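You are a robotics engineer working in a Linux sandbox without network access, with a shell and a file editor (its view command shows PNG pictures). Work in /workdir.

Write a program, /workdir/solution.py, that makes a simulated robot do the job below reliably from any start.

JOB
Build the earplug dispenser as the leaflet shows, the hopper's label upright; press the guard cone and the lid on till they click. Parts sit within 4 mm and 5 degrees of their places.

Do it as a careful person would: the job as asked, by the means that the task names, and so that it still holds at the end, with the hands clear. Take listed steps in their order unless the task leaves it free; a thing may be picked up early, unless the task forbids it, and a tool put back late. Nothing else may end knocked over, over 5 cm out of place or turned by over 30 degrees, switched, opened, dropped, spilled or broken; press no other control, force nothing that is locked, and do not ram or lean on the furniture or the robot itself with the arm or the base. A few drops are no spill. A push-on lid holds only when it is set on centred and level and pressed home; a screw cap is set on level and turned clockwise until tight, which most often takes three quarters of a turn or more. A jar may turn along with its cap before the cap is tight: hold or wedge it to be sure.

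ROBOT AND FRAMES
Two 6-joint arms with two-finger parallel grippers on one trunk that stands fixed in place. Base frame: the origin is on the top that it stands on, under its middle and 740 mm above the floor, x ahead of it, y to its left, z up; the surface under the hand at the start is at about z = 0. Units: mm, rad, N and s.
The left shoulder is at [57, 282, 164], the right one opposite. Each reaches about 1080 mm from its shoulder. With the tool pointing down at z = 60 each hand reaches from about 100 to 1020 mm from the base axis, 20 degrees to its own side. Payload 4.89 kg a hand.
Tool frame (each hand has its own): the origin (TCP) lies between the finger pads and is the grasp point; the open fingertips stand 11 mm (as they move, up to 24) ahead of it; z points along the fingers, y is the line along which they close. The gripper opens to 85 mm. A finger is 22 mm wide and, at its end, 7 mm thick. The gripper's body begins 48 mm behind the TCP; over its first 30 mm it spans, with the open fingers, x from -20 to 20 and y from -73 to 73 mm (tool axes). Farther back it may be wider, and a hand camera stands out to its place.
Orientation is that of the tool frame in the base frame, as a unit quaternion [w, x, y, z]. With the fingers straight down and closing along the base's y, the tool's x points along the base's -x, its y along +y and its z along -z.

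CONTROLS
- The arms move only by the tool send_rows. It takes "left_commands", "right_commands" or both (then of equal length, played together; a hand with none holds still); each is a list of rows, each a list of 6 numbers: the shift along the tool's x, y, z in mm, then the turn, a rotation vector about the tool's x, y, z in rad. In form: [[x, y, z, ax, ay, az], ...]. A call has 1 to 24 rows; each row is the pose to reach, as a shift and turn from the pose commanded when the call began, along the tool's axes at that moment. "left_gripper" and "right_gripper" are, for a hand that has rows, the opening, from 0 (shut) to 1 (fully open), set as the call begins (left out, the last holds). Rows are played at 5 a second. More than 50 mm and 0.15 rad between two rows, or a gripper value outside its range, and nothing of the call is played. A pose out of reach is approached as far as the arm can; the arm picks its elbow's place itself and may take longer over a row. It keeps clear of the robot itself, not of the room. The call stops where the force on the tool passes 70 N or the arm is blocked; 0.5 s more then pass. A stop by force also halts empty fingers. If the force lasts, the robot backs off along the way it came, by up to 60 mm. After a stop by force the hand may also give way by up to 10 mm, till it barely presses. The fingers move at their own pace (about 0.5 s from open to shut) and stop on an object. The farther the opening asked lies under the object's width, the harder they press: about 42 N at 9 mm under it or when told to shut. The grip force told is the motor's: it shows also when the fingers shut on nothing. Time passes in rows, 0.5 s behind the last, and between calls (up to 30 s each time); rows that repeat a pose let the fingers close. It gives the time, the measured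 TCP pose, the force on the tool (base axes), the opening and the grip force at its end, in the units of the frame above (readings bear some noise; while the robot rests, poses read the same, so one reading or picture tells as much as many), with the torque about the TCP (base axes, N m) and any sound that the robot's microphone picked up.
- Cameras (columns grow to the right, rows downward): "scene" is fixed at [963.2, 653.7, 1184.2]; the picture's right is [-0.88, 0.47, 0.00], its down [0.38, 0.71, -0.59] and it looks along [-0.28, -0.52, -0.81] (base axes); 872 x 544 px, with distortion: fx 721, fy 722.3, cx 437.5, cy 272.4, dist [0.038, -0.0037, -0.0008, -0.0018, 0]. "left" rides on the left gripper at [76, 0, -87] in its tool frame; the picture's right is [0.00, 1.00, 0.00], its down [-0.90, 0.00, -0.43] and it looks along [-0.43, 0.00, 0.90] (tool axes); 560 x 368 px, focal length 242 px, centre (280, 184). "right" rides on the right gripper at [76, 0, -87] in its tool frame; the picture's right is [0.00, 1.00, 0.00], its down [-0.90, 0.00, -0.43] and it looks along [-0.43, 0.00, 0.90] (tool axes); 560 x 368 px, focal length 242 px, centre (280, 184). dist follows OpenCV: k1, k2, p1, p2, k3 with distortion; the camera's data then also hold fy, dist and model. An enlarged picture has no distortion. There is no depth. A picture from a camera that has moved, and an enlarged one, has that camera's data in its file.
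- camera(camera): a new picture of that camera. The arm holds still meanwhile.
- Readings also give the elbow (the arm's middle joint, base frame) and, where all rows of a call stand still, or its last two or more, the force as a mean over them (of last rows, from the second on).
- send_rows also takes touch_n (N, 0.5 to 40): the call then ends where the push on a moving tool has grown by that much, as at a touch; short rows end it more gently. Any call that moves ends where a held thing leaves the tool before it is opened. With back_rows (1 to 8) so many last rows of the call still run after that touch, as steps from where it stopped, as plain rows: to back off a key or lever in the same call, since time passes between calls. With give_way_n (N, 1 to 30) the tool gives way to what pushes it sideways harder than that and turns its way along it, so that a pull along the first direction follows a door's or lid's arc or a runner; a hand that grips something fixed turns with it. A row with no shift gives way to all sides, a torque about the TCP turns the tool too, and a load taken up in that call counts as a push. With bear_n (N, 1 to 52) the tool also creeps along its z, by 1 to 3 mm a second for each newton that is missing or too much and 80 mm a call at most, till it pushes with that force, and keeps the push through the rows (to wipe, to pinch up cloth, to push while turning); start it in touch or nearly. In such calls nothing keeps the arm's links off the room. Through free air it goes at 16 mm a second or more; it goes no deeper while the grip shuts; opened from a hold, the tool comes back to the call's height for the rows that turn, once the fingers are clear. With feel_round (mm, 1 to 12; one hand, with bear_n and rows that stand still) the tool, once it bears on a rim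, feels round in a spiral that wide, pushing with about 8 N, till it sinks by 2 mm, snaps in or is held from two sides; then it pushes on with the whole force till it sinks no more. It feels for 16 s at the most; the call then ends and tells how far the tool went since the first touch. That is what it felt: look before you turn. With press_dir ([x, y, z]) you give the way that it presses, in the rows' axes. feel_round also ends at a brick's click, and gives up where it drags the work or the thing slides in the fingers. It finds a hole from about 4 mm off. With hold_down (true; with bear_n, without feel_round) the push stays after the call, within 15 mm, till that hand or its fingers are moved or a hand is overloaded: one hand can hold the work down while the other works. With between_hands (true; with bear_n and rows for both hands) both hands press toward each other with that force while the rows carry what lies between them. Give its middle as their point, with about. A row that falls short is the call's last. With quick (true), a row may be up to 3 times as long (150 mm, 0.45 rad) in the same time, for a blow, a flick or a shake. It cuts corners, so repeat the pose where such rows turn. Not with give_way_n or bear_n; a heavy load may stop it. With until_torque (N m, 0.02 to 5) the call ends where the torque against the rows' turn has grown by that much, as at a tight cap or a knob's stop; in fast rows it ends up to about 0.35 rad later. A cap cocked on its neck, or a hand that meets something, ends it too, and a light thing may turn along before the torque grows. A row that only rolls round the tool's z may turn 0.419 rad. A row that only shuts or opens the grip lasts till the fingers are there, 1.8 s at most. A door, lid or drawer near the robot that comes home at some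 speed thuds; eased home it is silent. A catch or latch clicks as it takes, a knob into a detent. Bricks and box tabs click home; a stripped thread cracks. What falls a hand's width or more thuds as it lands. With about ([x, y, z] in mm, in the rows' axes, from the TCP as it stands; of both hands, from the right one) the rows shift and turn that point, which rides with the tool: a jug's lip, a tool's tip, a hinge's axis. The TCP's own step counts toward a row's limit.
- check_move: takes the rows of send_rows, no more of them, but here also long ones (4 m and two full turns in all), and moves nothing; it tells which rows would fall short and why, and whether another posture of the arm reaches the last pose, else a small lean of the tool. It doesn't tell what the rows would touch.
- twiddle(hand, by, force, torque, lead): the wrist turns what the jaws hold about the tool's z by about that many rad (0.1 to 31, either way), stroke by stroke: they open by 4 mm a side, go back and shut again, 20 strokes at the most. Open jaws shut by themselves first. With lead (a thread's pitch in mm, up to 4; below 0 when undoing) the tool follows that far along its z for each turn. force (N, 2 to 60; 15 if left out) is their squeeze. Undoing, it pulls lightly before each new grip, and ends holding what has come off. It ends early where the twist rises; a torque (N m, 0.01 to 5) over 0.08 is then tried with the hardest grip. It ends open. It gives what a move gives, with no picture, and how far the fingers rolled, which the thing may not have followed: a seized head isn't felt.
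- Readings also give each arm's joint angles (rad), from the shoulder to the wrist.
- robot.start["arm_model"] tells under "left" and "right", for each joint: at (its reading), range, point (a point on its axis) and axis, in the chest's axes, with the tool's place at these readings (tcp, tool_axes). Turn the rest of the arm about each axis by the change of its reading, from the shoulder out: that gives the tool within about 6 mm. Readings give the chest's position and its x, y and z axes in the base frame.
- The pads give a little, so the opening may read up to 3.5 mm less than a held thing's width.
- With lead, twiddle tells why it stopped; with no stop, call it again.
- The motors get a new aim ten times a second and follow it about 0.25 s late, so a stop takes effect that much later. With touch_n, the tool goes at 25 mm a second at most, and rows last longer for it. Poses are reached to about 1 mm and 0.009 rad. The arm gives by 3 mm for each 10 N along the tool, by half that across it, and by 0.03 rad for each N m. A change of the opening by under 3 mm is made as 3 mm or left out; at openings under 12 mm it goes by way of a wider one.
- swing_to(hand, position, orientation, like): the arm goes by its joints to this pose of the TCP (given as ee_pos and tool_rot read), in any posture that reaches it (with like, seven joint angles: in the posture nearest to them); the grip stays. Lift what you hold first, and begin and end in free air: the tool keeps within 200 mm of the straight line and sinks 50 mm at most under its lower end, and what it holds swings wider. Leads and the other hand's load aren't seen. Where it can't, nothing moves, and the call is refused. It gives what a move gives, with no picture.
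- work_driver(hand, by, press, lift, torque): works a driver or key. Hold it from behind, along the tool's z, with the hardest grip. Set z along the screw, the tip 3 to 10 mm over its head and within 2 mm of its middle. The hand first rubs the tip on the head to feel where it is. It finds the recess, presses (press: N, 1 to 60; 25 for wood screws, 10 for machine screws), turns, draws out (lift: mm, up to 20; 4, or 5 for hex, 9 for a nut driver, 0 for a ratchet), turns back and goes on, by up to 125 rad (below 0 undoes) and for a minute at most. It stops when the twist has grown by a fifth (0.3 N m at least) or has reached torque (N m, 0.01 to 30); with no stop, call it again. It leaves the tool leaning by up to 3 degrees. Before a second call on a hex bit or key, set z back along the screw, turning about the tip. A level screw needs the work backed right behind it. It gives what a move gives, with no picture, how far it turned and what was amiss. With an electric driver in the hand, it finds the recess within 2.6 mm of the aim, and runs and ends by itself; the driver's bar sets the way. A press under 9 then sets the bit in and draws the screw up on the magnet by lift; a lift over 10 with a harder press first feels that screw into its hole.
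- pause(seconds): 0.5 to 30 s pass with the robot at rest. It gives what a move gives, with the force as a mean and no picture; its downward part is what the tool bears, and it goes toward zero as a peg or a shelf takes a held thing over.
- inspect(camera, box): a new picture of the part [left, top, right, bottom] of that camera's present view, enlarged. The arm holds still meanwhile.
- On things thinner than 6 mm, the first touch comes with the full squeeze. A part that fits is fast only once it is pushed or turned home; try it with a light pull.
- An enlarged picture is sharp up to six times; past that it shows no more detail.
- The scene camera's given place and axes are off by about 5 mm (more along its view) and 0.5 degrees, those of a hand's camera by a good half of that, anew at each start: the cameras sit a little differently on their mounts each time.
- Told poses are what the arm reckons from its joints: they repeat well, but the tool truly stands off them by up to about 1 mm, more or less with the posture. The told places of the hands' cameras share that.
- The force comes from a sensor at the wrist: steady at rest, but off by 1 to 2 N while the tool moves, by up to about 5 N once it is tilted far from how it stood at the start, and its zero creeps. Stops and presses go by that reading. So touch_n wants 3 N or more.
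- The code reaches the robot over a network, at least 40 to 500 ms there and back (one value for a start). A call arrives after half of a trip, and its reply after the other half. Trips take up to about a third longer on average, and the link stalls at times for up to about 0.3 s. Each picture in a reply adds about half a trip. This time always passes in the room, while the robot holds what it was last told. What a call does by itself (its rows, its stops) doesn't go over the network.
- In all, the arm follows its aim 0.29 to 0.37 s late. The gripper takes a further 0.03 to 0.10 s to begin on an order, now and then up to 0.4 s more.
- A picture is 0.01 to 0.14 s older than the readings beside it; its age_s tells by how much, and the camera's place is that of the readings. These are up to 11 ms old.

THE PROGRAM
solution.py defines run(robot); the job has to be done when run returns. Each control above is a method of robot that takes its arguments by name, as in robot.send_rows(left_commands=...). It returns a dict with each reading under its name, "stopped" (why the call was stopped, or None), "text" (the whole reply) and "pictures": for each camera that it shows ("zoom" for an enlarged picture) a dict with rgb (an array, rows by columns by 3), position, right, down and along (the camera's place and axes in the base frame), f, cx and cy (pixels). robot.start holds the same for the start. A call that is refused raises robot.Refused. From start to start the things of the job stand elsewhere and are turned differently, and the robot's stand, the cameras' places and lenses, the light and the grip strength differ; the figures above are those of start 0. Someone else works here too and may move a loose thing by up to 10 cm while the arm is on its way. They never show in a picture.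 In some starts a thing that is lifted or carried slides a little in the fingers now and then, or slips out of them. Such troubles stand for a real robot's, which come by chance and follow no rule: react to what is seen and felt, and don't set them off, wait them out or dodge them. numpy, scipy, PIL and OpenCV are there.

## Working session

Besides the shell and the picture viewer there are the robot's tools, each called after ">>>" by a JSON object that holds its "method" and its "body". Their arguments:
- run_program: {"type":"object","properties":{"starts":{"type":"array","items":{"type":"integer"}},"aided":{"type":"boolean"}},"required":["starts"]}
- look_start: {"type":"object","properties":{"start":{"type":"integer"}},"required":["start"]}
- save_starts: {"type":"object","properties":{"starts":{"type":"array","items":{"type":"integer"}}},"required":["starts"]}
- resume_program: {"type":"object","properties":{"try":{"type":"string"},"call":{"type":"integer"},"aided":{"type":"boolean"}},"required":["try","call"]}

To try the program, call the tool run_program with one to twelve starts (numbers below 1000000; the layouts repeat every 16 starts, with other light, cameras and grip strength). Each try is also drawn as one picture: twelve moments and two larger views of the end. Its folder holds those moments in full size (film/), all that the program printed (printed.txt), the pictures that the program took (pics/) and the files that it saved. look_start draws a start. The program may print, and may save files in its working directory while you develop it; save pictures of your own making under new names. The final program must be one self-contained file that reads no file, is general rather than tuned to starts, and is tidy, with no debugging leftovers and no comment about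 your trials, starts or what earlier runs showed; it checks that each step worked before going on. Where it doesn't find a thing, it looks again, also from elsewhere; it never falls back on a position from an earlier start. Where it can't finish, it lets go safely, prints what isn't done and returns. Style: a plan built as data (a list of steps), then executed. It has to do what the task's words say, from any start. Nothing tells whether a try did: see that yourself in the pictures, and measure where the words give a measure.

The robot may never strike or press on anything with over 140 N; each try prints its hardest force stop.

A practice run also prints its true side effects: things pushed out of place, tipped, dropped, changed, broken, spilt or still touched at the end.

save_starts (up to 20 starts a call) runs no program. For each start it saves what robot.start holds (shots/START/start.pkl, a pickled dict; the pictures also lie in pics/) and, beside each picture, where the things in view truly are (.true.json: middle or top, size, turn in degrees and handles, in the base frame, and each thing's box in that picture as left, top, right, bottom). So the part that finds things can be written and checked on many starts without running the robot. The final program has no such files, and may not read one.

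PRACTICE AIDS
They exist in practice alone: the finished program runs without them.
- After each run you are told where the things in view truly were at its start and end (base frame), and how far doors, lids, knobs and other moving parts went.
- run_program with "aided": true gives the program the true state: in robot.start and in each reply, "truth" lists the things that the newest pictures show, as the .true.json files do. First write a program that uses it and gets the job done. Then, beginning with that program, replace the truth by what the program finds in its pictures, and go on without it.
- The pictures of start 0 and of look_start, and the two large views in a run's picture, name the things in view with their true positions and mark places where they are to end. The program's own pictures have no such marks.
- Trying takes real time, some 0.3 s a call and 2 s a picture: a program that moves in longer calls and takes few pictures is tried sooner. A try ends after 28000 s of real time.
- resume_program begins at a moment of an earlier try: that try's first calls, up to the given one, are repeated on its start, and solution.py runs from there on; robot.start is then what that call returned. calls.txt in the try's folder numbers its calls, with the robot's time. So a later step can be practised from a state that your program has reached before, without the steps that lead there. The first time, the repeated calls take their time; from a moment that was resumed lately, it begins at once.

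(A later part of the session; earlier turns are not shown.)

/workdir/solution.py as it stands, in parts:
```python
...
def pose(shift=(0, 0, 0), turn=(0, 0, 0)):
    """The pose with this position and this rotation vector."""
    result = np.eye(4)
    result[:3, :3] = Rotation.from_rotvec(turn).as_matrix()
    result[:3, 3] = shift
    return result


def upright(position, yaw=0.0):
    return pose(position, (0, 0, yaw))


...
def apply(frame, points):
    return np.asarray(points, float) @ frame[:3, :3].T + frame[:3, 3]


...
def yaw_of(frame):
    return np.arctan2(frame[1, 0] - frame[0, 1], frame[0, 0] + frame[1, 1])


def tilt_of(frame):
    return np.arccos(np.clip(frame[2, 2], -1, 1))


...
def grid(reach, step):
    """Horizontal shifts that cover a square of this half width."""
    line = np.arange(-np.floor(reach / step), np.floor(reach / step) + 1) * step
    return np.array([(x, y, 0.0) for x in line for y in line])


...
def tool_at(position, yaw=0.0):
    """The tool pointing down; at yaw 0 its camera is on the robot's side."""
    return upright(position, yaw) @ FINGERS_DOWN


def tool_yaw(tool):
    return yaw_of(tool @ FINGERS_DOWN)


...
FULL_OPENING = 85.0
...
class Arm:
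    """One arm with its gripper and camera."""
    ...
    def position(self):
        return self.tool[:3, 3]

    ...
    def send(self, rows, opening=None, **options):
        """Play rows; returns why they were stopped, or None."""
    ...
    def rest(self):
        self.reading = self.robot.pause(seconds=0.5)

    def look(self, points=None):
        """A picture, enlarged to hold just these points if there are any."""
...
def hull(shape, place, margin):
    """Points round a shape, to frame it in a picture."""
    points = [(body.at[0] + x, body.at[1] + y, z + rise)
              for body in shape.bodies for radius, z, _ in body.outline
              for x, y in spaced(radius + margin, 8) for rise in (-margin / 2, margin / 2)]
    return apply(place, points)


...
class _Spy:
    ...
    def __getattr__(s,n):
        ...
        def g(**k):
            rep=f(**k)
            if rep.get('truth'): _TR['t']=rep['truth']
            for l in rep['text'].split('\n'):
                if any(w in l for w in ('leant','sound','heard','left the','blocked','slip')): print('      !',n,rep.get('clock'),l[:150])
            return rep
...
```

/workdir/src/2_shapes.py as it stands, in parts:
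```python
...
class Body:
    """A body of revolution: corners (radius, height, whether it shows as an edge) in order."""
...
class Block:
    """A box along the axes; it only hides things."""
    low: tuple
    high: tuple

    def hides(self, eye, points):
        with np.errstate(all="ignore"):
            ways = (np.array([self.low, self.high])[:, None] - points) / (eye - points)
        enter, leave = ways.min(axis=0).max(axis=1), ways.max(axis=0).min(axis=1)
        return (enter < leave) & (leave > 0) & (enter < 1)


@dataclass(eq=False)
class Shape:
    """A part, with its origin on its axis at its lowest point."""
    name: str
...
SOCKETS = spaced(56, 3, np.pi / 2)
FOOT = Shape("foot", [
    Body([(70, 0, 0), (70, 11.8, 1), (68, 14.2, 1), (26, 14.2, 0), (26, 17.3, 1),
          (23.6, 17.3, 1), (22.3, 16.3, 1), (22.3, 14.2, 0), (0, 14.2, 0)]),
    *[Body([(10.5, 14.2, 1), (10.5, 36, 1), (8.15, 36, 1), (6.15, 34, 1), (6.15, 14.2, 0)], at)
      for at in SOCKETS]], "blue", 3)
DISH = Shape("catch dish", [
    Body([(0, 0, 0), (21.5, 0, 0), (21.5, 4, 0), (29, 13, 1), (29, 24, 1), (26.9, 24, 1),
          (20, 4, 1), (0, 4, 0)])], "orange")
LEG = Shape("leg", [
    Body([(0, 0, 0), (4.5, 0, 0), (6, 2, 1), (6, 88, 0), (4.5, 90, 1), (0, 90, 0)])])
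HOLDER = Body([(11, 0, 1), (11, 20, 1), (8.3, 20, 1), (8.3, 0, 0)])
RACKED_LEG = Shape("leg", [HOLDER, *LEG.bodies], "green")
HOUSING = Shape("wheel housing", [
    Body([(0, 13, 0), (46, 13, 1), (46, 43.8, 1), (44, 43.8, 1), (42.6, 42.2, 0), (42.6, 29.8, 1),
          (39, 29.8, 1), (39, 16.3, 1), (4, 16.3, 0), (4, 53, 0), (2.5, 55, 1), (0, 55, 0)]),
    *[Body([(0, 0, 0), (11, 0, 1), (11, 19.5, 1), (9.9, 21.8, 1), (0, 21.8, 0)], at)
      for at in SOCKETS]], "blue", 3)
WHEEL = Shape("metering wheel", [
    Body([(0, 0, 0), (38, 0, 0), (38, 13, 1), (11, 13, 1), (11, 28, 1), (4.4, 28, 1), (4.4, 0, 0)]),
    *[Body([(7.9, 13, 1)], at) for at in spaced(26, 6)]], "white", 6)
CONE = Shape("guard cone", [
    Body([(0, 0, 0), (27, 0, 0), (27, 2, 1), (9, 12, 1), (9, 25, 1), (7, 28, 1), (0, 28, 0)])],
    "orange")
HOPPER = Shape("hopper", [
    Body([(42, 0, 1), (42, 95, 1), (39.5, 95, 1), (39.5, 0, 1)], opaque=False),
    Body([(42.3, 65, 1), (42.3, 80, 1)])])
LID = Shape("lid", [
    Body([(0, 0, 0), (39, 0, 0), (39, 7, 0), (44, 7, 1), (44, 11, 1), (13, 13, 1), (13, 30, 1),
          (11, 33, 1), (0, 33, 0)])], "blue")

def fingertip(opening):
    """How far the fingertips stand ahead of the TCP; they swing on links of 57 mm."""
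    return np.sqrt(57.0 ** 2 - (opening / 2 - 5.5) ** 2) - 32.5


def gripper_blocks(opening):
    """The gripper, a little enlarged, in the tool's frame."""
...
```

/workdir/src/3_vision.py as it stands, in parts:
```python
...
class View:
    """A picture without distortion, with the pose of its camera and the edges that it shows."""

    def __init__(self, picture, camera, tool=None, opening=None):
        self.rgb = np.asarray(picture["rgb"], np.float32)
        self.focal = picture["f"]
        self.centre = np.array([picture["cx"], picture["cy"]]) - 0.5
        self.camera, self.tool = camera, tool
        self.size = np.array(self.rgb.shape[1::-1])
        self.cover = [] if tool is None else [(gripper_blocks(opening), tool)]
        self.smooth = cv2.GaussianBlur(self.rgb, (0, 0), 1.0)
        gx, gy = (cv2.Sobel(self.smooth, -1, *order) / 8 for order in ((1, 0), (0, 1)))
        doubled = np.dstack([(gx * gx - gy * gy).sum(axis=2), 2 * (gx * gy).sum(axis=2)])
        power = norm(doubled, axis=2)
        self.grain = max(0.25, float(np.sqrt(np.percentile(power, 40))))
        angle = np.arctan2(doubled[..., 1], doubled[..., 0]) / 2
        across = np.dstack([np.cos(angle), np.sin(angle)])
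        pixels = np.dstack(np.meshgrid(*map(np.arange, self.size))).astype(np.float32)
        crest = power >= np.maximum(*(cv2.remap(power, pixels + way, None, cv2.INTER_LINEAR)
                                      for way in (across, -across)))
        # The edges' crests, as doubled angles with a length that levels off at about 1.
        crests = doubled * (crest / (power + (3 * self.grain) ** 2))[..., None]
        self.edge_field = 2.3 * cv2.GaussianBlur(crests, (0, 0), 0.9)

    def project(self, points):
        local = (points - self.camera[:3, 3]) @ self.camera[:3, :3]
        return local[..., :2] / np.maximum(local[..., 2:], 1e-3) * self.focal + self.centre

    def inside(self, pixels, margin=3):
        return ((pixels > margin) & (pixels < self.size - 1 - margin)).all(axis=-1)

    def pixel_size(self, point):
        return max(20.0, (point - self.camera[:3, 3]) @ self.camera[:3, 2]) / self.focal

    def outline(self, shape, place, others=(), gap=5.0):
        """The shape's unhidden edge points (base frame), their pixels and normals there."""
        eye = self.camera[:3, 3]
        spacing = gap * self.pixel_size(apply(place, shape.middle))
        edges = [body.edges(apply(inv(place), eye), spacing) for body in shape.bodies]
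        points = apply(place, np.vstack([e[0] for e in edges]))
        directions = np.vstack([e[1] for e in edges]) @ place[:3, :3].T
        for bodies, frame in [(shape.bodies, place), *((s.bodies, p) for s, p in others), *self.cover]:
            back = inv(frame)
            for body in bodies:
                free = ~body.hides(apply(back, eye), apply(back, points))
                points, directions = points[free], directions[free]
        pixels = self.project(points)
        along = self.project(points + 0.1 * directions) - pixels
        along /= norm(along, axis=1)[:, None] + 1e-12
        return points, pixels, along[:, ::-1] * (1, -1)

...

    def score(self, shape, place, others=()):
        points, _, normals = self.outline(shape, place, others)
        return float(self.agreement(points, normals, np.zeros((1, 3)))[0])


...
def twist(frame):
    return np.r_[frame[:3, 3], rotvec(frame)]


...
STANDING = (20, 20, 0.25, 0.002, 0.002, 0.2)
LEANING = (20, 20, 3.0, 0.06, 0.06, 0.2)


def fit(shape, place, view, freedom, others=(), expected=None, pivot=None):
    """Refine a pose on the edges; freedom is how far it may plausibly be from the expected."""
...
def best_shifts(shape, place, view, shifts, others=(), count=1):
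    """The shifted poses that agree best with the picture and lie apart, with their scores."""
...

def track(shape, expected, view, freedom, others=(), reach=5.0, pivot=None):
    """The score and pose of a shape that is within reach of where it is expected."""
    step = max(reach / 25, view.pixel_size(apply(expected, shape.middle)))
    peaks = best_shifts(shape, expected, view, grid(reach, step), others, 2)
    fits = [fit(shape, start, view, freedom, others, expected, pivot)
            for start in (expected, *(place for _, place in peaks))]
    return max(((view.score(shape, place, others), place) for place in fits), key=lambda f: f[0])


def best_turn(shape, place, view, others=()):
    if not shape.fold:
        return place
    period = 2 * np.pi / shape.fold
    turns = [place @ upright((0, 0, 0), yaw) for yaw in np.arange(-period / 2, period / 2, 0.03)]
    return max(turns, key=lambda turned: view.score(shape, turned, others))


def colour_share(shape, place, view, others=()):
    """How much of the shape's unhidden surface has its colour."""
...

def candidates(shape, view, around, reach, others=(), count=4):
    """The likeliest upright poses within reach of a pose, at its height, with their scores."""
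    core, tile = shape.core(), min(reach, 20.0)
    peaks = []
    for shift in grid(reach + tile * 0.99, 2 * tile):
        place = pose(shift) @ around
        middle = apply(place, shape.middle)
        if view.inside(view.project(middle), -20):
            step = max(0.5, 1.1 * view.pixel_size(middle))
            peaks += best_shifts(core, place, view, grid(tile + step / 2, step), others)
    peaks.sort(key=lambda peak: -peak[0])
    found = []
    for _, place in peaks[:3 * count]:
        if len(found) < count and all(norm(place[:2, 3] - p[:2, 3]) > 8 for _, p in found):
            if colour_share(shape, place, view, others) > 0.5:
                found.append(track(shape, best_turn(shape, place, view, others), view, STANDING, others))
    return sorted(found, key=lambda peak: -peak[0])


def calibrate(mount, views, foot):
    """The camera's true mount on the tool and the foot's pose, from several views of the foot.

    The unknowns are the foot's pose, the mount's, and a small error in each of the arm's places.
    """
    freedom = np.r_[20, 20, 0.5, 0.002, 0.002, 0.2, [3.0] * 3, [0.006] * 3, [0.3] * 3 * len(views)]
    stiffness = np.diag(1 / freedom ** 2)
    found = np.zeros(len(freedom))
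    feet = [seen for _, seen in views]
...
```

View /workdir/view/a.png

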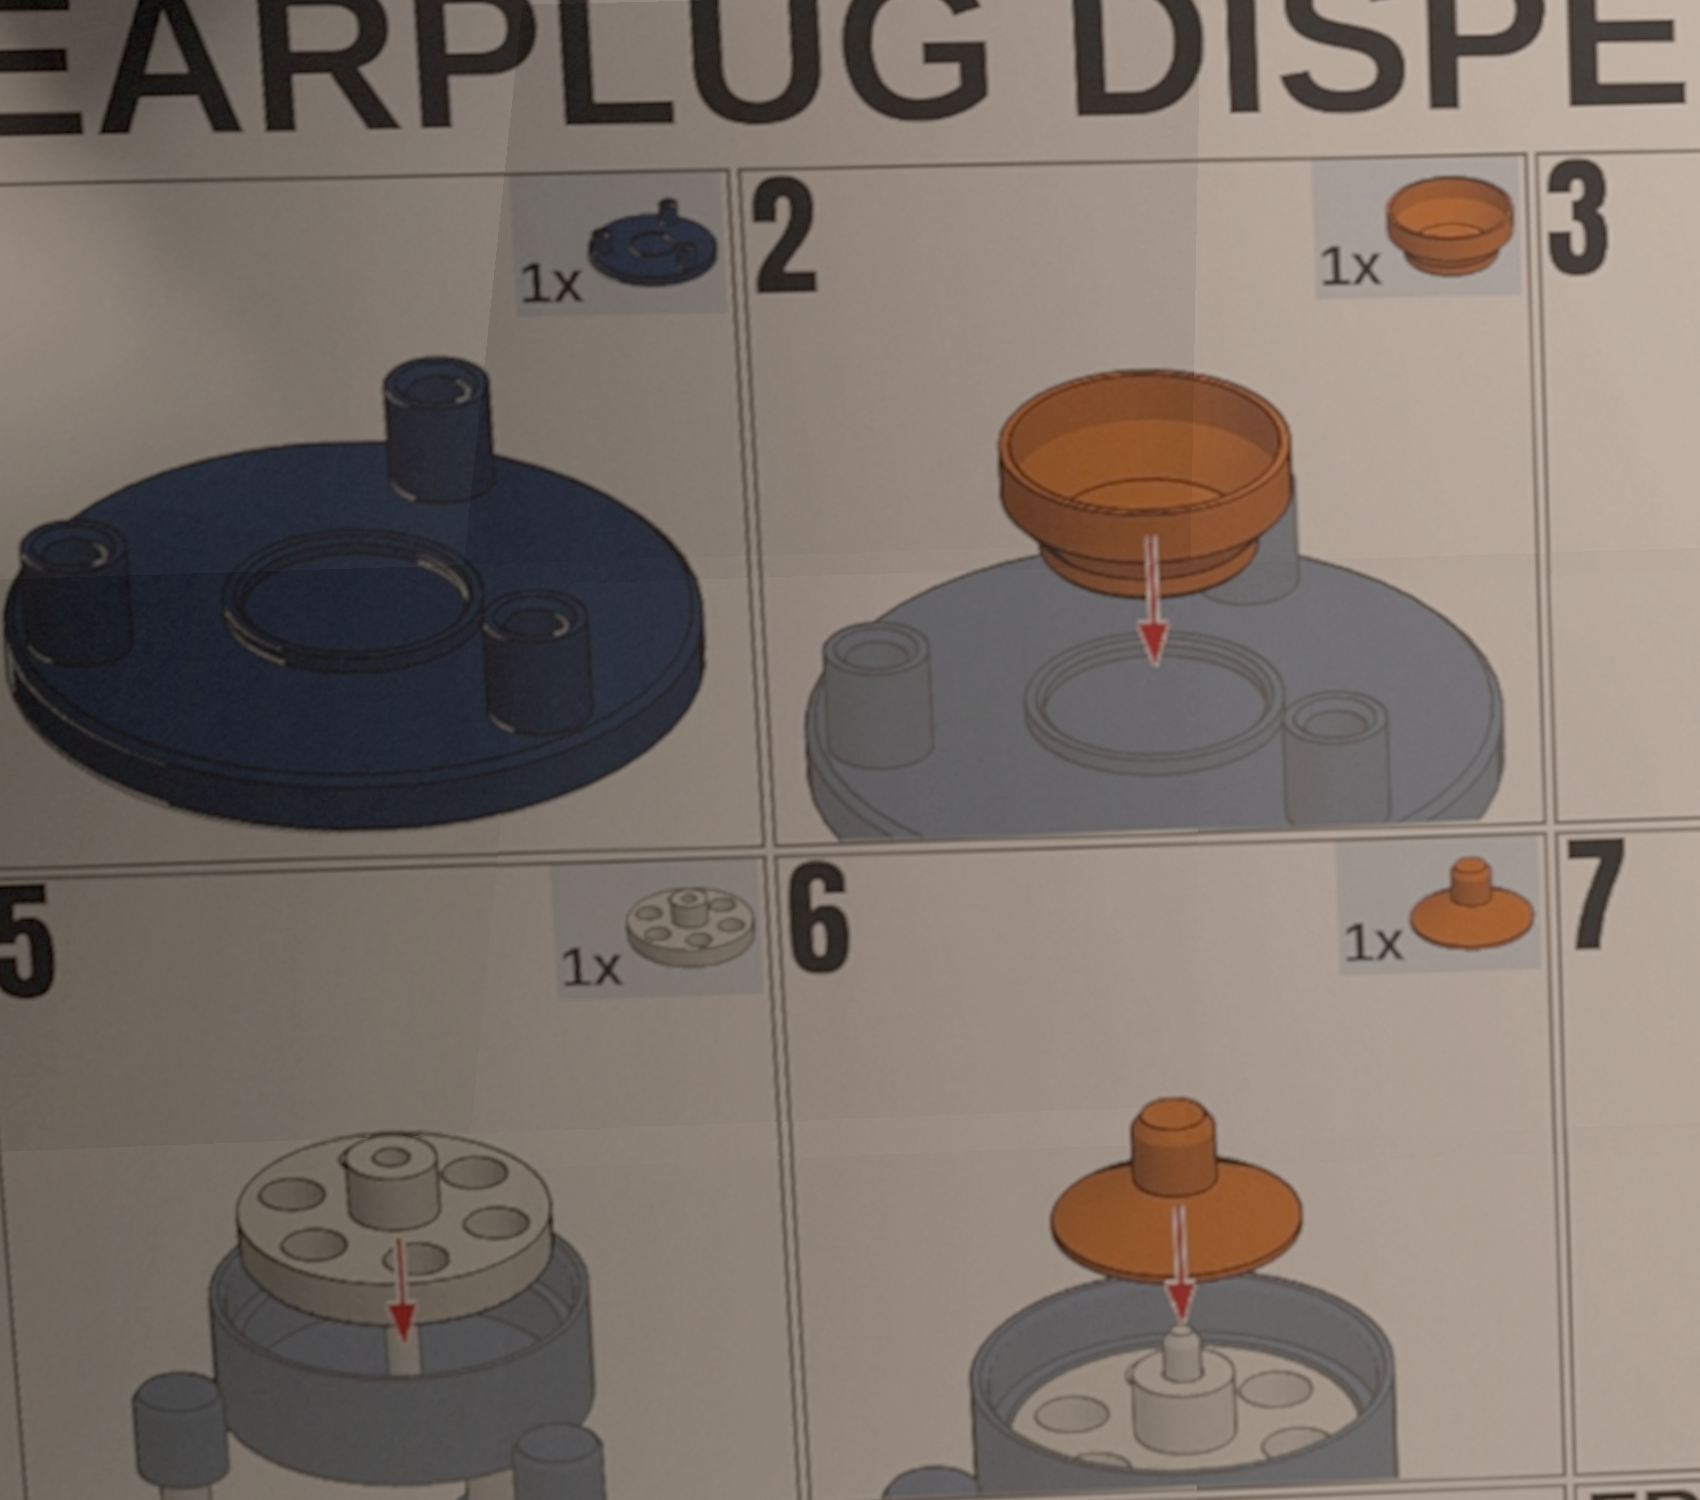

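```bash
cd /workdir && python3 - <<'E'
import re
s=open('src/3_vision.py').read()
old=s[s.index('def track('):s.index('def best_turn(')]
new='''def best_of(found):
    return max(found, key=lambda pair: pair[0])


def track(shape, expected, view, freedom, others=(), reach=5.0, rises=(0,)):
    """The score and pose of a shape that is within reach of where it is expected."""
    shifts = grid(reach, max(reach / 25, view.pixel_size(apply(expected, shape.middle))))
    fits = [fit(shape, expected, view, freedom, others)]
    for level in (raised(expected, rise) for rise in rises):
        for _, start in best_shifts(shape, level, view, shifts, others, 2 if len(rises) == 1 else 1):
            fits.append(fit(shape, start, view, freedom, others, level))
    return best_of((view.score(shape, place, others), place) for place in fits)


def track_held(shape, hold, view):
    """The score and pose of a part in the fingers, where it may have slid or swung."""
    tool, pivot = view.tool, inv(hold)
    steady = fit(shape, tool @ hold, view, IN_HAND, pivot=pivot)
    slides = np.array([(x, 0, z) for x in np.arange(-7, 7.1, 0.35) for z in np.arange(-6, 16, 0.7)])
    peaks = [best_shifts(shape, tool @ pose(turn=(0, swing, 0)) @ hold, view, slides @ tool[:3, :3].T)[0]
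             for swing in np.arange(-0.3, 0.31, 0.025)]
    peaks.sort(key=lambda peak: -peak[0])
    slid = [fit(shape, start, view, IN_HAND, pivot=pivot) for _, start in peaks[:3]]
    return best_of([(view.score(shape, steady) + 0.05, steady),
                    *((view.score(shape, place), place) for place in slid)])


'''
s=s.replace(old,new)
s=s.replace('''LEANING = (20, 20, 3.0, 0.06, 0.06, 0.2)
''','''LEANING = (20, 20, 3.0, 0.06, 0.06, 0.2)
IN_HAND = (2.0, 1.0, 0.7, 0.02, 0.05, 0.05)
''')
old=s[s.index('def candidates('):s.index('def calibrate(')]
new='''def candidates(shape, view, around, reach, others=(), count=4):
    """The likeliest poses within reach of a pose, at its height, with their scores."""
    core, tile = shape.core(), min(reach, 20.0)
    peaks = []
    for shift in grid(reach + tile * 0.99, 2 * tile):
        place = pose(shift) @ around
        middle = apply(place, shape.middle)
        if view.inside(view.project(middle), -20):
            step = max(0.5, 1.1 * view.pixel_size(middle))
            peaks += best_shifts(core, place, view, grid(tile + step / 2, step), others)
    peaks.sort(key=lambda peak: -peak[0])
    found = []
    for _, place in peaks[:4 * count]:
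        if (len(found) < count and view.shows(shape, place, others)
                and all(norm(place[:2, 3] - p[:2, 3]) > shape.radius for _, p in found)
                and colour_share(shape, place, view, others) > 0.5):
            place = best_turn(shape, place, view, others)
            found.append(track(shape, place, view, STANDING, others))
    return sorted(found, key=lambda peak: -peak[0])


'''
s=s.replace(old,new)
s=s.replace('''    def score(self, shape, place, others=()):''','''    def shows(self, shape, place, others=()):
        """Whether enough of a shape would be in sight to judge it by."""
        hiding = self.outline(shape, place, others, gap=7.0)[1]
        alone = self.outline(shape, place, gap=7.0, gripper=False)[1]
        return self.inside(hiding).sum() > 0.35 * len(alone)

    def score(self, shape, place, others=()):''')
s=s.replace('def outline(self, shape, place, others=(), gap=5.0):','def outline(self, shape, place, others=(), gap=5.0, gripper=True):')
s=s.replace('''        for bodies, frame in [(shape.bodies, place), *((s.bodies, p) for s, p in others), *self.cover]:
''','''        cover = [(s.bodies, p) for s, p in ((shape, place), *others)]
        for bodies, frame in cover + [self.gripper] * gripper:
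''')
s=s.replace('''    def __init__(self, picture, camera, tool=None, opening=None):''','''    def __init__(self, picture, camera, tool, opening):''')
s=s.replace('''        self.cover = [] if tool is None else [(gripper_blocks(opening), tool)]
''','''        self.gripper = (gripper_blocks(opening), tool)
''')
open('src/3_vision.py','w').write(s)
E
cat > src/5_job.py <<'E'
# ------------------------------------------------------------------------------------- plan

@dataclass
class Grip:
    height: float           # of the fingertips over the part's origin
    width: float
    offset: float = 0.0     # from the part's axis, along the line of closing

    def frame(self, turn):
        """The tool's pose in the part's frame."""
        return upright((0, 0, 0), turn) @ tool_at((0, self.offset, self.height + fingertip(self.width)))


@dataclass
class Step:
    """One part to put on another."""
    shape: Shape
    base: Shape
    seat: tuple             # where the part's origin goes, in the base's frame
    depth: float            # how far the two slide into each other
    slack: float            # how high over its seat the part may seem to be when it is home
    grip: Grip
    clicks: bool = False


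PLAN = [
    Step(DISH, FOOT, (0, 0, 14.2), 3, 1.8, Grip(10, 58)),
    *[Step(LEG, FOOT, (*socket, 14.2), 22, 4, Grip(56, 12)) for socket in SOCKETS],
    Step(HOUSING, FOOT, (0, 0, 87), 19, 3, Grip(24, 8)),
    Step(WHEEL, HOUSING, (0, 0, 16.3), 39, 3, Grip(15, 22)),
    Step(CONE, HOUSING, (0, 0, 44.3), 11, 5, Grip(13.5, 18), clicks=True),
    Step(HOPPER, HOUSING, (0, 0, 29.8), 14, 3, Grip(65, 2.5, 40.75)),
    Step(LID, HOPPER, (0, 0, 88), 7, 4, Grip(15, 26), clicks=True),
]


# -------------------------------------------------------------------------------------- job

TRAY_FLOOR = 4.0
HEADROOM = 16.0             # kept over things while travelling
GLIMPSED, SEEN = 0.25, 0.35     # scores that make a guess and a sighting
ATTEMPTS = 5
LOOKOUTS = [(490, 0, 300), (490, -290, 300), (490, 290, 300),
            (580, -150, 260), (580, 150, 260), (560, -420, 260), (560, 420, 260)]
TURNS = np.arange(-np.pi, np.pi, np.pi / 18)


class Mishap(Exception):
    """Something went wrong that another attempt may put right."""


class Stuck(Exception):
    """The job cannot go on."""


@dataclass(eq=False)
class Part:
    shape: Shape
    place: np.ndarray = None
    built: bool = False


def crowding(tool, opening, parts):
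    """How far the hand intrudes on the room round these parts."""
    points = apply(tool, np.vstack([block.points() for block in (*gripper_blocks(opening), CAMERA)]))
    total = 0.0
    for part in parts:
        local = apply(inv(part.place), points)
        for body in part.shape.bodies:
            radius, top, _ = np.max(body.outline, axis=0)
            gap = np.maximum(norm(local[:, :2] - body.at, axis=1) - radius, abs(local[:, 2] - top / 2) - top / 2)
            total += np.square(np.clip(8 - gap, 0, None)).sum()
    return total


def levelled(place, limit=0.035):
    """A pose without its lean, if that is no more than a picture's error."""
    return upright(place[:3, 3], yaw_of(place)) if tilt_of(place) < limit else place


class Job:
    def __init__(self, robot):
        self.left, self.right = self.arms = Arm(robot, "left"), Arm(robot, "right")
        self.foot = Part(FOOT, built=True)
        self.parts = [self.foot, *(Part(step.shape) for step in PLAN)]
        self.held = self.hold = None    # the part in the fingers and its pose in the tool's frame

    def around(self, part):
        return [p for p in self.parts if p is not part and p.place is not None]

    def cover(self, part, place=None):
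        """What may hide a part, as shapes with their poses."""
        place = part.place if place is None else place
        cover = [(p.shape, p.place) for p in self.around(part) if norm(p.place[:2, 3] - place[:2, 3]) < 170]
        return cover + [(RACK, place)] * (part.shape is LEG and not part.built)

    def arm_for(self, point):
        middle = 0 if self.foot.place is None else self.foot.place[1, 3] / 2
        return self.left if point[1] > middle else self.right

    # ---- moving

    def move(self, arm, target, **options):
        """A straight move that keeps track of the held part; returns whether it was stopped."""
        stopped = arm.move(target, **options)
        self.feel_grip(arm)
        if stopped and "touch_n" not in options:
            raise Mishap(f"the {arm.side} arm was stopped: {stopped}")
        return bool(stopped)

    def feel_grip(self, arm):
        if self.held and self.holder is arm:
            part, part.place = self.held, arm.tool @ self.hold
            if arm.opening < self.width - 2.5 or "left the" in (arm.reading["stopped"] or ""):
                part.place = upright((*part.place[:2, 3], TRAY_FLOOR), yaw_of(part.place))
                self.held = None
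                raise Mishap("it slipped out of the fingers")

    def clear_level(self, arm, start, goal):
        """The height of the TCP at which the hand and its load pass over everything near a way."""
        way = np.linspace(start[:2], goal[:2], 12)
        tops = [p.place[2, 3] + p.shape.height for p in self.around(self.held)
                if norm(way - p.place[:2, 3], axis=1).min() < p.shape.radius + 130]
        if any(p.place is None for p in self.parts):
            tops.append(TRAY_FLOOR + HOPPER.height)
        hang = max(25.0, self.hold[2, 3]) if self.held and self.holder is arm else 25.0
        return max([30.0, *tops]) + HEADROOM + hang

    def travel(self, arm, target, opening=None):
        """Go up, across and down to a pose, with the other arm out of the way."""
        self.park(self.right if arm is self.left else self.left)
        self.cross(arm, target, opening)

    def cross(self, arm, target, opening=None):
        level = self.clear_level(arm, arm.position, target[:3, 3])
        if norm(arm.position[:2] - target[:2, 3]) < 6:
            level = min(level, max(arm.position[2], target[2, 3]))
        if level > arm.position[2] + 1:
            self.move(arm, raised(arm.tool, level - arm.position[2]), rest=0)
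        above = max(0.0, level - target[2, 3])
        self.move(arm, raised(target, above), opening=opening, rest=3 if above < 1 else 0)
        if above >= 1 and self.move(arm, target, step=5, touch_n=8, rest=3):
            self.move(arm, raised(arm.tool, 20))
            raise Mishap("the hand met something on its way down")

    def park(self, arm):
        place = (490, 330 * arm.sign, 300)
        if norm(arm.position - place) > 10:
            self.cross(arm, tool_at(place), FULL_OPENING)

    def roomiest(self, tools, opening, part):
        """Of some tool poses, the one that leaves most room and turns the wrist least."""
        tools = [tool for tool in tools if abs(tool_yaw(tool)) < 1.5]
        return min(tools, key=lambda tool: crowding(tool, opening, self.around(part)) + 30 * tool_yaw(tool) ** 2)

    # ---- looking

    def sight(self, arm, part, freedom, reach=6.0, rises=(0,)):
        """Measure a part near where it is believed to be; returns whether it is there."""
        view, cover = arm.look(hull(part.shape, part.place, reach + 5)), self.cover(part)
        score, place = track(part.shape, part.place, view, freedom, cover, reach, rises)
        if score > SEEN:
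            self.put(part, place)
        return score > SEEN

    def put(self, part, place):
        """Note a part's pose; what is built moves as one."""
        if part.built and part.place is not None:
            shift = (upright((*place[:2, 3], 0), yaw_of(place))
                     @ inv(upright((*part.place[:2, 3], 0), yaw_of(part.place))))
            for other in self.around(part):
                if other.built:
                    other.place = shift @ other.place
        part.place = place

    def spot(self, part, view):
        """Where a wide picture suggests that a part stands, likeliest first."""
        if part.built:
            level, yaw = (0, 0) if part.place is None else (part.place[2, 3], yaw_of(part.place))
            guises = [(part.shape, level)]
        else:
            yaw = 0
            guises = [(part.shape, TRAY_FLOOR)] + [(RACKED_LEG, TRAY_FLOOR)] * (part.shape is LEG)
        others = [p for p in self.around(part) if not (p.built and part.built)]
        cover = [(self.held.shape, self.held.place)] if self.held else []
        found = [pair for shape, level in guises for pair in
                 candidates(shape, view, upright((*view.tool[:2, 3], level), yaw), 220, cover, 5)]
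        return [place for score, place in sorted(found, key=lambda pair: -pair[0]) if score > GLIMPSED
                and not any(p.shape is part.shape and norm(p.place[:2, 3] - place[:2, 3]) < 15 for p in others)]

    def guesses(self, part):
        """Places where a part may be, from ever more points of view."""
        lookouts = list(LOOKOUTS)
        if part.place is not None:
            x, y, z = part.place[:3, 3]
            yield part.place
            lookouts.sort(key=lambda lookout: np.hypot(lookout[0] - x, lookout[1] - y))
            lookouts.insert(0, (max(x, 420), y, z + 240))
        for lookout in lookouts:
            arm = self.holder if self.held else self.arm_for(lookout)
            x, y, z = lookout
            self.travel(arm, tool_at((x, y, max(z, self.clear_level(arm, lookout, lookout)))),
                        None if self.held else FULL_OPENING)
            yield from self.spot(part, arm.look())[:2]
        raise Stuck(f"the {part.shape.name} is not to be seen")

    def survey(self):
        """Note where the loose parts stand."""
        views = []
        for arm in self.arms:
            self.cross(arm, tool_at((490, 290 * arm.sign, 300)), FULL_OPENING)
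            views.append(arm.look())
        for shape in dict.fromkeys(step.shape for step in PLAN):
            found = [pair for view in views for pair in candidates(
                RACKED_LEG if shape is LEG else shape, view, upright((540, view.tool[1, 3], TRAY_FLOOR)), 180)]
            found.sort(key=lambda pair: -pair[0])
            for part, (score, place) in zip([p for p in self.parts if p.shape is shape], found):
                part.place = place if score > GLIMPSED else None

    def calibrate(self, arm):
        """Learn how a hand's camera sits on its mount, from three views of the bare foot."""
        for _ in range(ATTEMPTS):
            for guess in self.guesses(self.foot):
                views = []
                for yaw, height in ((0, 200), (1.3, 140), (-1.3, 140)):
                    self.travel(arm, tool_at((*guess[:2, 3], height), yaw), FULL_OPENING)
                    view = arm.look(hull(FOOT, guess, 14))
                    score, seen = track(FOOT, guess, view, LEANING, reach=12, rises=(-5, -2.5, 0, 2.5, 5))
                    if score < SEEN:
                        break
                    views.append((view, seen))
                else:
                    break
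            mount, foot = calibrate(arm.mount, views, upright((*guess[:2, 3], 0), yaw_of(guess)))
            self.foot.place = levelled(foot)
            if min(view.score(FOOT, foot) for view, _ in views) > SEEN:
                arm.mount = mount
                return
        raise Stuck(f"the {arm.side} camera's pictures of the foot do not agree")

    # ---- handling

    def pick_up(self, step, part):
        """Find a part, grip it and lift it off its place."""
        opening = min(FULL_OPENING, step.grip.width + 26)
        for guess in self.guesses(part):
            part.place, arm = guess, self.arm_for(guess[:3, 3])
            tool = self.roomiest([guess @ step.grip.frame(turn - yaw_of(guess)) for turn in TURNS], opening, part)
            grip = inv(guess) @ tool
            level = max(self.clear_level(arm, tool[:3, 3], tool[:3, 3]), guess[2, 3] + part.shape.height + 65)
            self.travel(arm, raised(tool, level - tool[2, 3]), opening)
            if self.sight(arm, part, STANDING, 10, (0, -guess[2, 3]) if guess[2, 3] > 2 else (0, TRAY_FLOOR)):
                break
        tool = levelled(part.place) @ grip
        self.move(arm, raised(tool, arm.position[2] - tool[2, 3]), rest=0)
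        if self.move(arm, tool, step=5, touch_n=6, rest=3) or not self.sight(arm, part, STANDING, 4):
            self.move(arm, raised(arm.tool, 30))
            raise Mishap("it is no longer where it was")
        tool = levelled(part.place) @ grip
        if norm(tool[:3, 3] - arm.position) > 1.0:
            self.move(arm, tool)
        arm.grip(0)
        if abs(arm.opening - step.grip.width) > 3.5 or arm.opening < 1:
            arm.grip(opening)
            raise Mishap("the fingers did not close on it")
        self.held, self.holder, self.width = part, arm, arm.opening
        self.hold = inv(arm.tool) @ levelled(part.place)
        self.move(arm, raised(arm.tool, 30), step=10, rest=3)
        self.check_hold(arm)
        return arm

    def check_hold(self, arm):
        """Measure the part in the fingers; returns how far its origin has moved there."""
        part = self.held
        view = arm.look(hull(part.shape, part.place, 14))
        score, place = track_held(part.shape, self.hold, view)
        if score < GLIMPSED:
            arm.rest()
            self.feel_grip(arm)
            return np.inf
        moved = norm(place[:3, 3] - part.place[:3, 3])
        part.place, self.hold = place, inv(arm.tool) @ place
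        return moved

    def line_up(self, arm, step, base):
        """Bring the held part to just over its place; returns its pose when seated."""
        part = self.held
        turns = 2 * np.pi * np.arange(part.shape.fold) / part.shape.fold if part.shape.fold else TURNS
        for guess in self.guesses(base):
            self.put(base, guess)
            tool = self.roomiest([guess @ upright(step.seat, turn) @ inv(self.hold) for turn in turns],
                                 step.grip.width + 10, part)
            seat = inv(guess) @ tool @ self.hold
            self.travel(arm, raised(tool, step.depth + 35))
            self.check_hold(arm)
            if self.sight(arm, base, STANDING if base is self.foot else LEANING):
                break
        goal = levelled(base.place) @ seat
        for _ in range(4):
            self.move(arm, goal @ pose((0, 0, step.depth + 6)) @ inv(self.hold), step=8, rest=3)
            if self.check_hold(arm) < 1.0:
                break
        return goal

    def insert(self, arm, step, base):
        """Lower the held part into its seat, and press it home if it clicks."""
        for attempt in range(ATTEMPTS):
            goal = self.line_up(arm, step, base)
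            arm.heard = ""
            self.move(arm, goal @ pose((0, 0, 1)) @ inv(self.hold), step=1, touch_n=8) if False else None
            self.move(arm, goal @ pose((0, 0, -7)) @ inv(self.hold), step=1.5, touch_n=8)
            if attempt and self.height_over(goal) > step.slack:
                arm.send(np.zeros((4, 6)), bear_n=10, feel_round=4)
                self.feel_grip(arm)
            if self.height_over(goal) < step.slack and (not step.clicks or self.press(arm)):
                return
            self.move(arm, raised(arm.tool, step.depth + 20), step=10)
        raise Stuck(f"the {step.shape.name} does not go home")

    def height_over(self, goal):
        return (inv(goal) @ self.held.place)[2, 3]

    def press(self, arm):
        for force in (30, 40, 50):
            if "snap" not in arm.heard:
                arm.send(np.zeros((8, 6)), bear_n=force)
                self.feel_grip(arm)
        return "snap" in arm.heard

    def let_go(self, arm, step):
        arm.grip(step.grip.width + 10)
        self.held = None
        self.move(arm, raised(arm.tool, 30), step=10, rest=0)
        self.move(arm, raised(arm.tool, 30), opening=None, rest=3)

    def carry_out(self, step, part):
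        base = next(p for p in self.parts if p.shape is step.base)
        for _ in range(ATTEMPTS):
            try:
                arm = self.holder if self.held else self.pick_up(step, part)
                self.insert(arm, step, base)
                self.let_go(arm, step)
                part.built = True
                view, cover = arm.look(hull(part.shape, part.place, 10)), self.cover(part)
                score, part.place = track(part.shape, part.place, view, LEANING, cover, 4)
                if score > GLIMPSED:
                    return
                part.built = False
                raise Mishap("it did not stay in its seat")
            except Mishap as mishap:
                print(f"{step.shape.name}: {mishap}")
        raise Stuck(f"the {step.shape.name} could not be put in")


def run(robot):
    job = Job(robot)
    try:
        job.survey()
        for arm in job.arms:
            job.calibrate(arm)
        for step, part in zip(PLAN, job.parts[1:]):
            job.carry_out(step, part)
        print("The dispenser is built.")
    except (Stuck, Mishap) as trouble:
        print(f"Stopped: {trouble}. Not done:", ", ".join(p.shape.name for p in job.parts if not p.built))
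    for arm in job.arms:
        job.park(arm)
E
sed -i '/if False else None/d' src/5_job.py
python3 - <<'E'
s=open('/workdir/src/2_shapes.py').read()
s=s.replace('''        return (enter < leave) & (leave > 0) & (enter < 1)
''','''        return (enter < leave) & (leave > 0) & (enter < 1)

    def points(self):
        lines = [np.linspace(a, b, int((b - a) / 8) + 2) for a, b in zip(self.low, self.high)]
        return np.stack(np.meshgrid(*lines), axis=-1).reshape(-1, 3)
''').replace('"""A box along the axes; it only hides things."""','"""A box along the axes."""')
s=s.replace('''HOLDER = Body([(11, 0, 1), (11, 20, 1), (8.3, 20, 1), (8.3, 0, 0)])
RACKED_LEG = Shape("leg", [HOLDER, *LEG.bodies], "green")''','''RACK = Shape("rack", [Body([(11, 0, 1), (11, 20, 1), (8.3, 20, 1), (8.3, 0, 0)])], "green")
RACKED_LEG = Shape("leg", RACK.bodies + LEG.bodies, "green")''')
s=s.replace('''def fingertip(opening):''','''CAMERA = Block((20, -20, -120), (100, 20, -70))


def fingertip(opening):''')
open('/workdir/src/2_shapes.py','w').write(s)
E
cat > dev/hook.py <<'E'


# ---- development hook (not part of the final program)
import pickle as _pk, time as _time, traceback as _tb
_LOG={'views':[],'fits':[]}
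_TR={'clock':0}
_vinit=View.__init__
def _vi(self,picture,camera,tool,opening):
    _vinit(self,picture,camera,tool,opening); self.idx=len(_LOG['views']); _TR['view']=self.idx
    _LOG['views'].append(dict(f=picture['f'],cx=picture['cx'],cy=picture['cy'],camera=camera,tool=tool,opening=opening,sum=int(np.asarray(picture['rgb']).astype(np.int64).sum()),truth=_TR.get('t'),call=_TR.get('n')))
View.__init__=_vi
def _nm(s): return next((k for k,v in globals().items() if v is s and k.isupper()),None) or s.name
def _show(T): return '%s t%s y%.1f'%(np.round(T[:3,3],1).tolist(),np.round(np.degrees(T[:2,2]),1).tolist(),np.degrees(yaw_of(T)))
def _truth(name):
    key=name.split()[-1]
    return ' | '.join('%s t%s y%s'%([int(v) for v in x['centre']],x['tilt'],int(x['yaw'])) for x in _TR.get('t') or [] if x['name'].split()[-1]==key)
def _p(*a): print('%5.0f #%d'%(_TR['clock'],_TR.get('n',0)),*a)
_track=track; _held=track_held; _cands=candidates; _cal=calibrate
def track(shape,expected,view,*a,**k):
    out=_track(shape,expected,view,*a,**k); others=a[1] if len(a)>1 else k.get('others',())
    if not _TR.get('quiet'):
        _LOG['fits'].append(dict(view=view.idx,shape=_nm(shape),place=expected,out=out[1],others=[(_nm(s),p) for s,p in others]))
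        _p('   v%d'%view.idx,shape.name,'%.2f'%out[0],_show(out[1]),'moved %.1f'%norm(out[1][:3,3]-expected[:3,3]),'   TRUE',_truth(shape.name))
    return out
def track_held(shape,hold,view,*a,**k):
    out=_held(shape,hold,view,*a,**k)
    _LOG['fits'].append(dict(view=view.idx,shape=_nm(shape),place=view.tool@hold,out=out[1],others=[],hold=hold))
    ch=twist(inv(view.tool)@out[1]@inv(hold))
    _p('   v%d held'%view.idx,shape.name,'%.2f'%out[0],_show(out[1]),'change',ch[:3].round(1).tolist(),np.degrees(ch[3:]).round(1).tolist(),'   TRUE',_truth(shape.name))
    return out
def candidates(shape,view,*a,**k):
    _TR['quiet']=1; out=_cands(shape,view,*a,**k); _TR['quiet']=0
    for s,p in out[:1]: _LOG['fits'].append(dict(view=view.idx,shape=_nm(shape),place=p,out=p,others=[]))
    if out and out[0][0]>.2: _p('   v%d cands'%view.idx,shape.name,[(round(s,2),p[:3,3].round().astype(int).tolist()) for s,p in out if s>.2])
    return out
def calibrate(mount,views,foot):
    m,f=_cal(mount,views,foot); _p('   mount',twist(inv(mount)@m).round(4).tolist(),_show(f),[round(v.score(FOOT,f),2) for v,_ in views]); return m,f
def _wrap(name):
    f=getattr(Job,name)
    def g(self,*a,**k):
        if name=='carry_out': _p('==',a[0].shape.name)
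        out=f(self,*a,**k)
        if name=='height_over': _p('   height over seat %.1f'%out,_show(inv(a[0])@self.held.place),'F',self.holder.force.tolist())
        return out
    setattr(Job,name,g)
for _n in ('carry_out','height_over'): _wrap(_n)
class _Spy:
    def __init__(s,r): s._r=r; s.start=r.start; s.Refused=r.Refused
    def __getattr__(s,n):
        f=getattr(s._r,n)
        def g(**k):
            rep=f(**k); _TR['n']=_TR.get('n',0)+1
            if rep.get('truth'): _TR['t']=rep['truth']
            _TR['clock']=rep.get('clock',_TR['clock'])
            for l in rep['text'].split('\n'):
                if any(w in l for w in ('leant','sound','heard','left the','blocked','slip','felt','feel')) or (l.startswith('stopped') and 'as much as was asked' not in l): _p('      !',n,l[:220])
            return rep
        return g
_run=run
def run(robot):
    _TR['t']=robot.start.get('truth')
    try: _run(_Spy(robot))
    except Exception: print(_tb.format_exc())
    finally: _p('end, cpu %.0f'%_time.process_time()); _pk.dump(_LOG,open('log.pkl','wb'))
E
cat > dev/mk.sh <<'E'
#!/bin/bash
cd /workdir; python3 - "$@" <<'P'
import glob,sys
s='\n\n'.join(open(f).read().rstrip('\n')+'\n' for f in sorted(glob.glob('src/*.py')))
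if 'final' not in sys.argv: s+=open('dev/hook.py').read()
open('solution.py','w').write(s); compile(s,'s','exec')
P
E
chmod +x dev/mk.sh; dev/mk.sh; wc solution.py
```

```text
 1003  5545 46636 solution.py
```

>>> {"method": "run_program", "body": {"starts": [16], "aided": true}}

```text
start 16: the program ran to its end; ended at 451 s after 219 calls; force stops 0; side effects: none; picture: runs/009_start16/film.png
truly, at the start (base frame, mm): dispenser foot middle [502.0, -23.0, 18.0], turned -25.0 degrees; dispenser leg middle [567.0, -385.0, 49.0], turned 95.0 degrees; dispenser leg middle [562.0, -325.0, 49.0], turned 95.0 degrees; dispenser leg middle [556.0, -266.0, 49.0], turned 95.0 degrees; catch dish middle [470.0, -257.0, 16.0], turned 95.0 degrees; wheel housing middle [409.0, -365.0, 32.0], turned 95.0 degrees; metering wheel middle [545.0, 206.0, 18.0], turned 87.0 degrees; clear hopper middle [441.0, 334.0, 52.0], turned -44.0 degrees; guard cone middle [551.0, 315.0, 18.0], turned 87.0 degrees; hopper lid middle [426.0, 211.0, 21.0], turned 87.0 degrees; leg tray middle [476.0, -318.0, 12.0], turned 95.0 degrees; hopper tray middle [478.0, 264.0, 6.0], turned 87.0 degrees; leaflet middle [189.0, -82.0, 133.0], turned 87.0 degrees
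truly, at the end (base frame, mm): dispenser foot middle [502.0, -23.0, 18.0], turned -25.0 degrees; dispenser leg middle [526.0, 27.0, 59.0], turned 132.0 degrees; dispenser leg middle [534.0, -69.0, 59.0], turned 107.0 degrees; dispenser leg middle [446.0, -28.0, 59.0], turned 130.0 degrees; catch dish middle [503.0, -23.0, 26.0], turned 87.0 degrees; wheel housing middle [492.0, -24.0, 116.0], turned 95.0 degrees; metering wheel middle [502.0, -23.0, 118.0], turned 95.0 degrees; clear hopper middle [503.0, -24.0, 166.0], turned -39.0 degrees; guard cone middle [502.0, -23.0, 146.0], turned 91.0 degrees; hopper lid middle [503.0, -24.0, 223.0], turned 91.0 degrees; leg tray middle [476.0, -318.0, 12.0], turned 95.0 degrees; hopper tray middle [478.0, 264.0, 6.0], turned 87.0 degrees; leaflet middle [207.0, -90.0, 133.0], turned 92.0 degrees
ed 0.5    TRUE [492, -24, 116] t0 y95
  349 #169    v59 held guard cone 0.56 [502.7, -24.0, 149.7] t[-0.1, 0.2] y5.0 change [0.2, -0.0, -0.3] [-0.0, -0.3, 0.0]    TRUE [503, -24, 163] t0 y92
  354 #170    height over seat 1.6 [0.1, -0.6, 1.6] t[0.1, 0.2] y-0.1 F [-0.8, -0.2, 2.1]
  356 #171       ! send_rows heard: snap
  362 #175    v60 guard cone 0.72 [502.1, -23.4, 132.9] t[0.5, -0.1] y4.6 moved 3.3    TRUE [502, -23, 146] t0 y91
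  362 #175 == hopper
  368 #178    v61 hopper 0.56 [441.2, 334.0, 4.1] t[0.0, 0.0] y0.0 moved 5.9    TRUE [441, 334, 52] t0 y-44
  375 #181    v62 hopper 0.52 [441.1, 334.1, 4.2] t[0.0, 0.0] y0.0 moved 0.2    TRUE [441, 334, 52] t0 y-44
  379 #184    v63 held hopper 0.63 [441.5, 334.3, 33.7] t[0.1, -0.1] y0.5 change [-0.3, 0.0, -0.1] [0.0, 0.1, -0.5]    TRUE [441, 334, 81] t0 y-43
  388 #188    v64 held hopper 0.59 [503.0, -23.1, 166.7] t[-0.2, 0.2] y4.7 change [0.0, -0.1, 0.0] [-0.0, 0.0, 0.0]    TRUE [502, -23, 214] t0 y-39
  388 #189    v65 wheel housing 0.56 [502.5, -24.0, 88.2] t[0.1, 0.3] y-25.4 moved 0.6    TRUE [492, -24, 116] t0 y95
  392 #191    v66 held hopper 0.59 [501.8, -22.9, 137.7] t[0.3, -0.4] y4.7 change [0.0, 0.0, -0.1] [-0.1, 0.1, 0.0]    TRUE [502, -23, 185] t0 y-39
  398 #192    height over seat 0.1 [1.0, -0.6, 0.1] t[-0.0, -0.1] y0.0 F [-1.7, -0.7, 1.5]
  403 #196    v67 hopper 0.50 [502.9, -23.1, 118.5] t[0.0, -0.6] y4.6 moved 1.5    TRUE [503, -24, 166] t0 y-39
  403 #196 == lid
  415 #200    v68 lid 0.73 [425.9, 210.7, 3.9] t[0.0, -0.0] y-0.0 moved 6.0    TRUE [426, 211, 21] t0 y87
  420 #203    v69 lid 0.65 [425.8, 210.7, 4.1] t[0.1, -0.0] y0.0 moved 0.2    TRUE [426, 211, 21] t0 y87
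  424 #206    v70 held lid 0.67 [425.3, 210.7, 33.2] t[0.2, 0.1] y0.0 change [-0.2, -0.1, 0.0] [0.1, 0.1, -0.0]    TRUE [425, 211, 50] t0 y87
  431 #209    v71 held lid 0.63 [502.6, -24.1, 248.4] t[-0.3, -0.6] y4.5 change [-0.0, -0.1, -0.0] [-0.0, -0.0, -0.0]    TRUE [502, -24, 265] t1 y91
  431 #210    v72 hopper 0.66 [502.7, -24.1, 119.4] t[0.0, 0.0] y4.6 moved 1.3    TRUE [503, -24, 166] t0 y-39
  435 #212    v73 held lid 0.64 [503.0, -23.8, 220.2] t[0.1, -0.2] y4.5 change [-0.0, -0.0, 0.0] [-0.0, 0.0, -0.0]    TRUE [503, -24, 237] t0 y91
  439 #213    height over seat -0.1 [0.6, -0.4, -0.1] t[0.1, 0.0] y0.0 F [-0.9, 0.7, 1.8]
  441 #214       ! send_rows heard: snap
  447 #218    v74 lid 0.68 [502.9, -23.9, 206.2] t[0.2, 0.2] y4.6 moved 2.5    TRUE [503, -24, 223] t0 y91
The dispenser is built.
  451 #219 end, cpu 64
```

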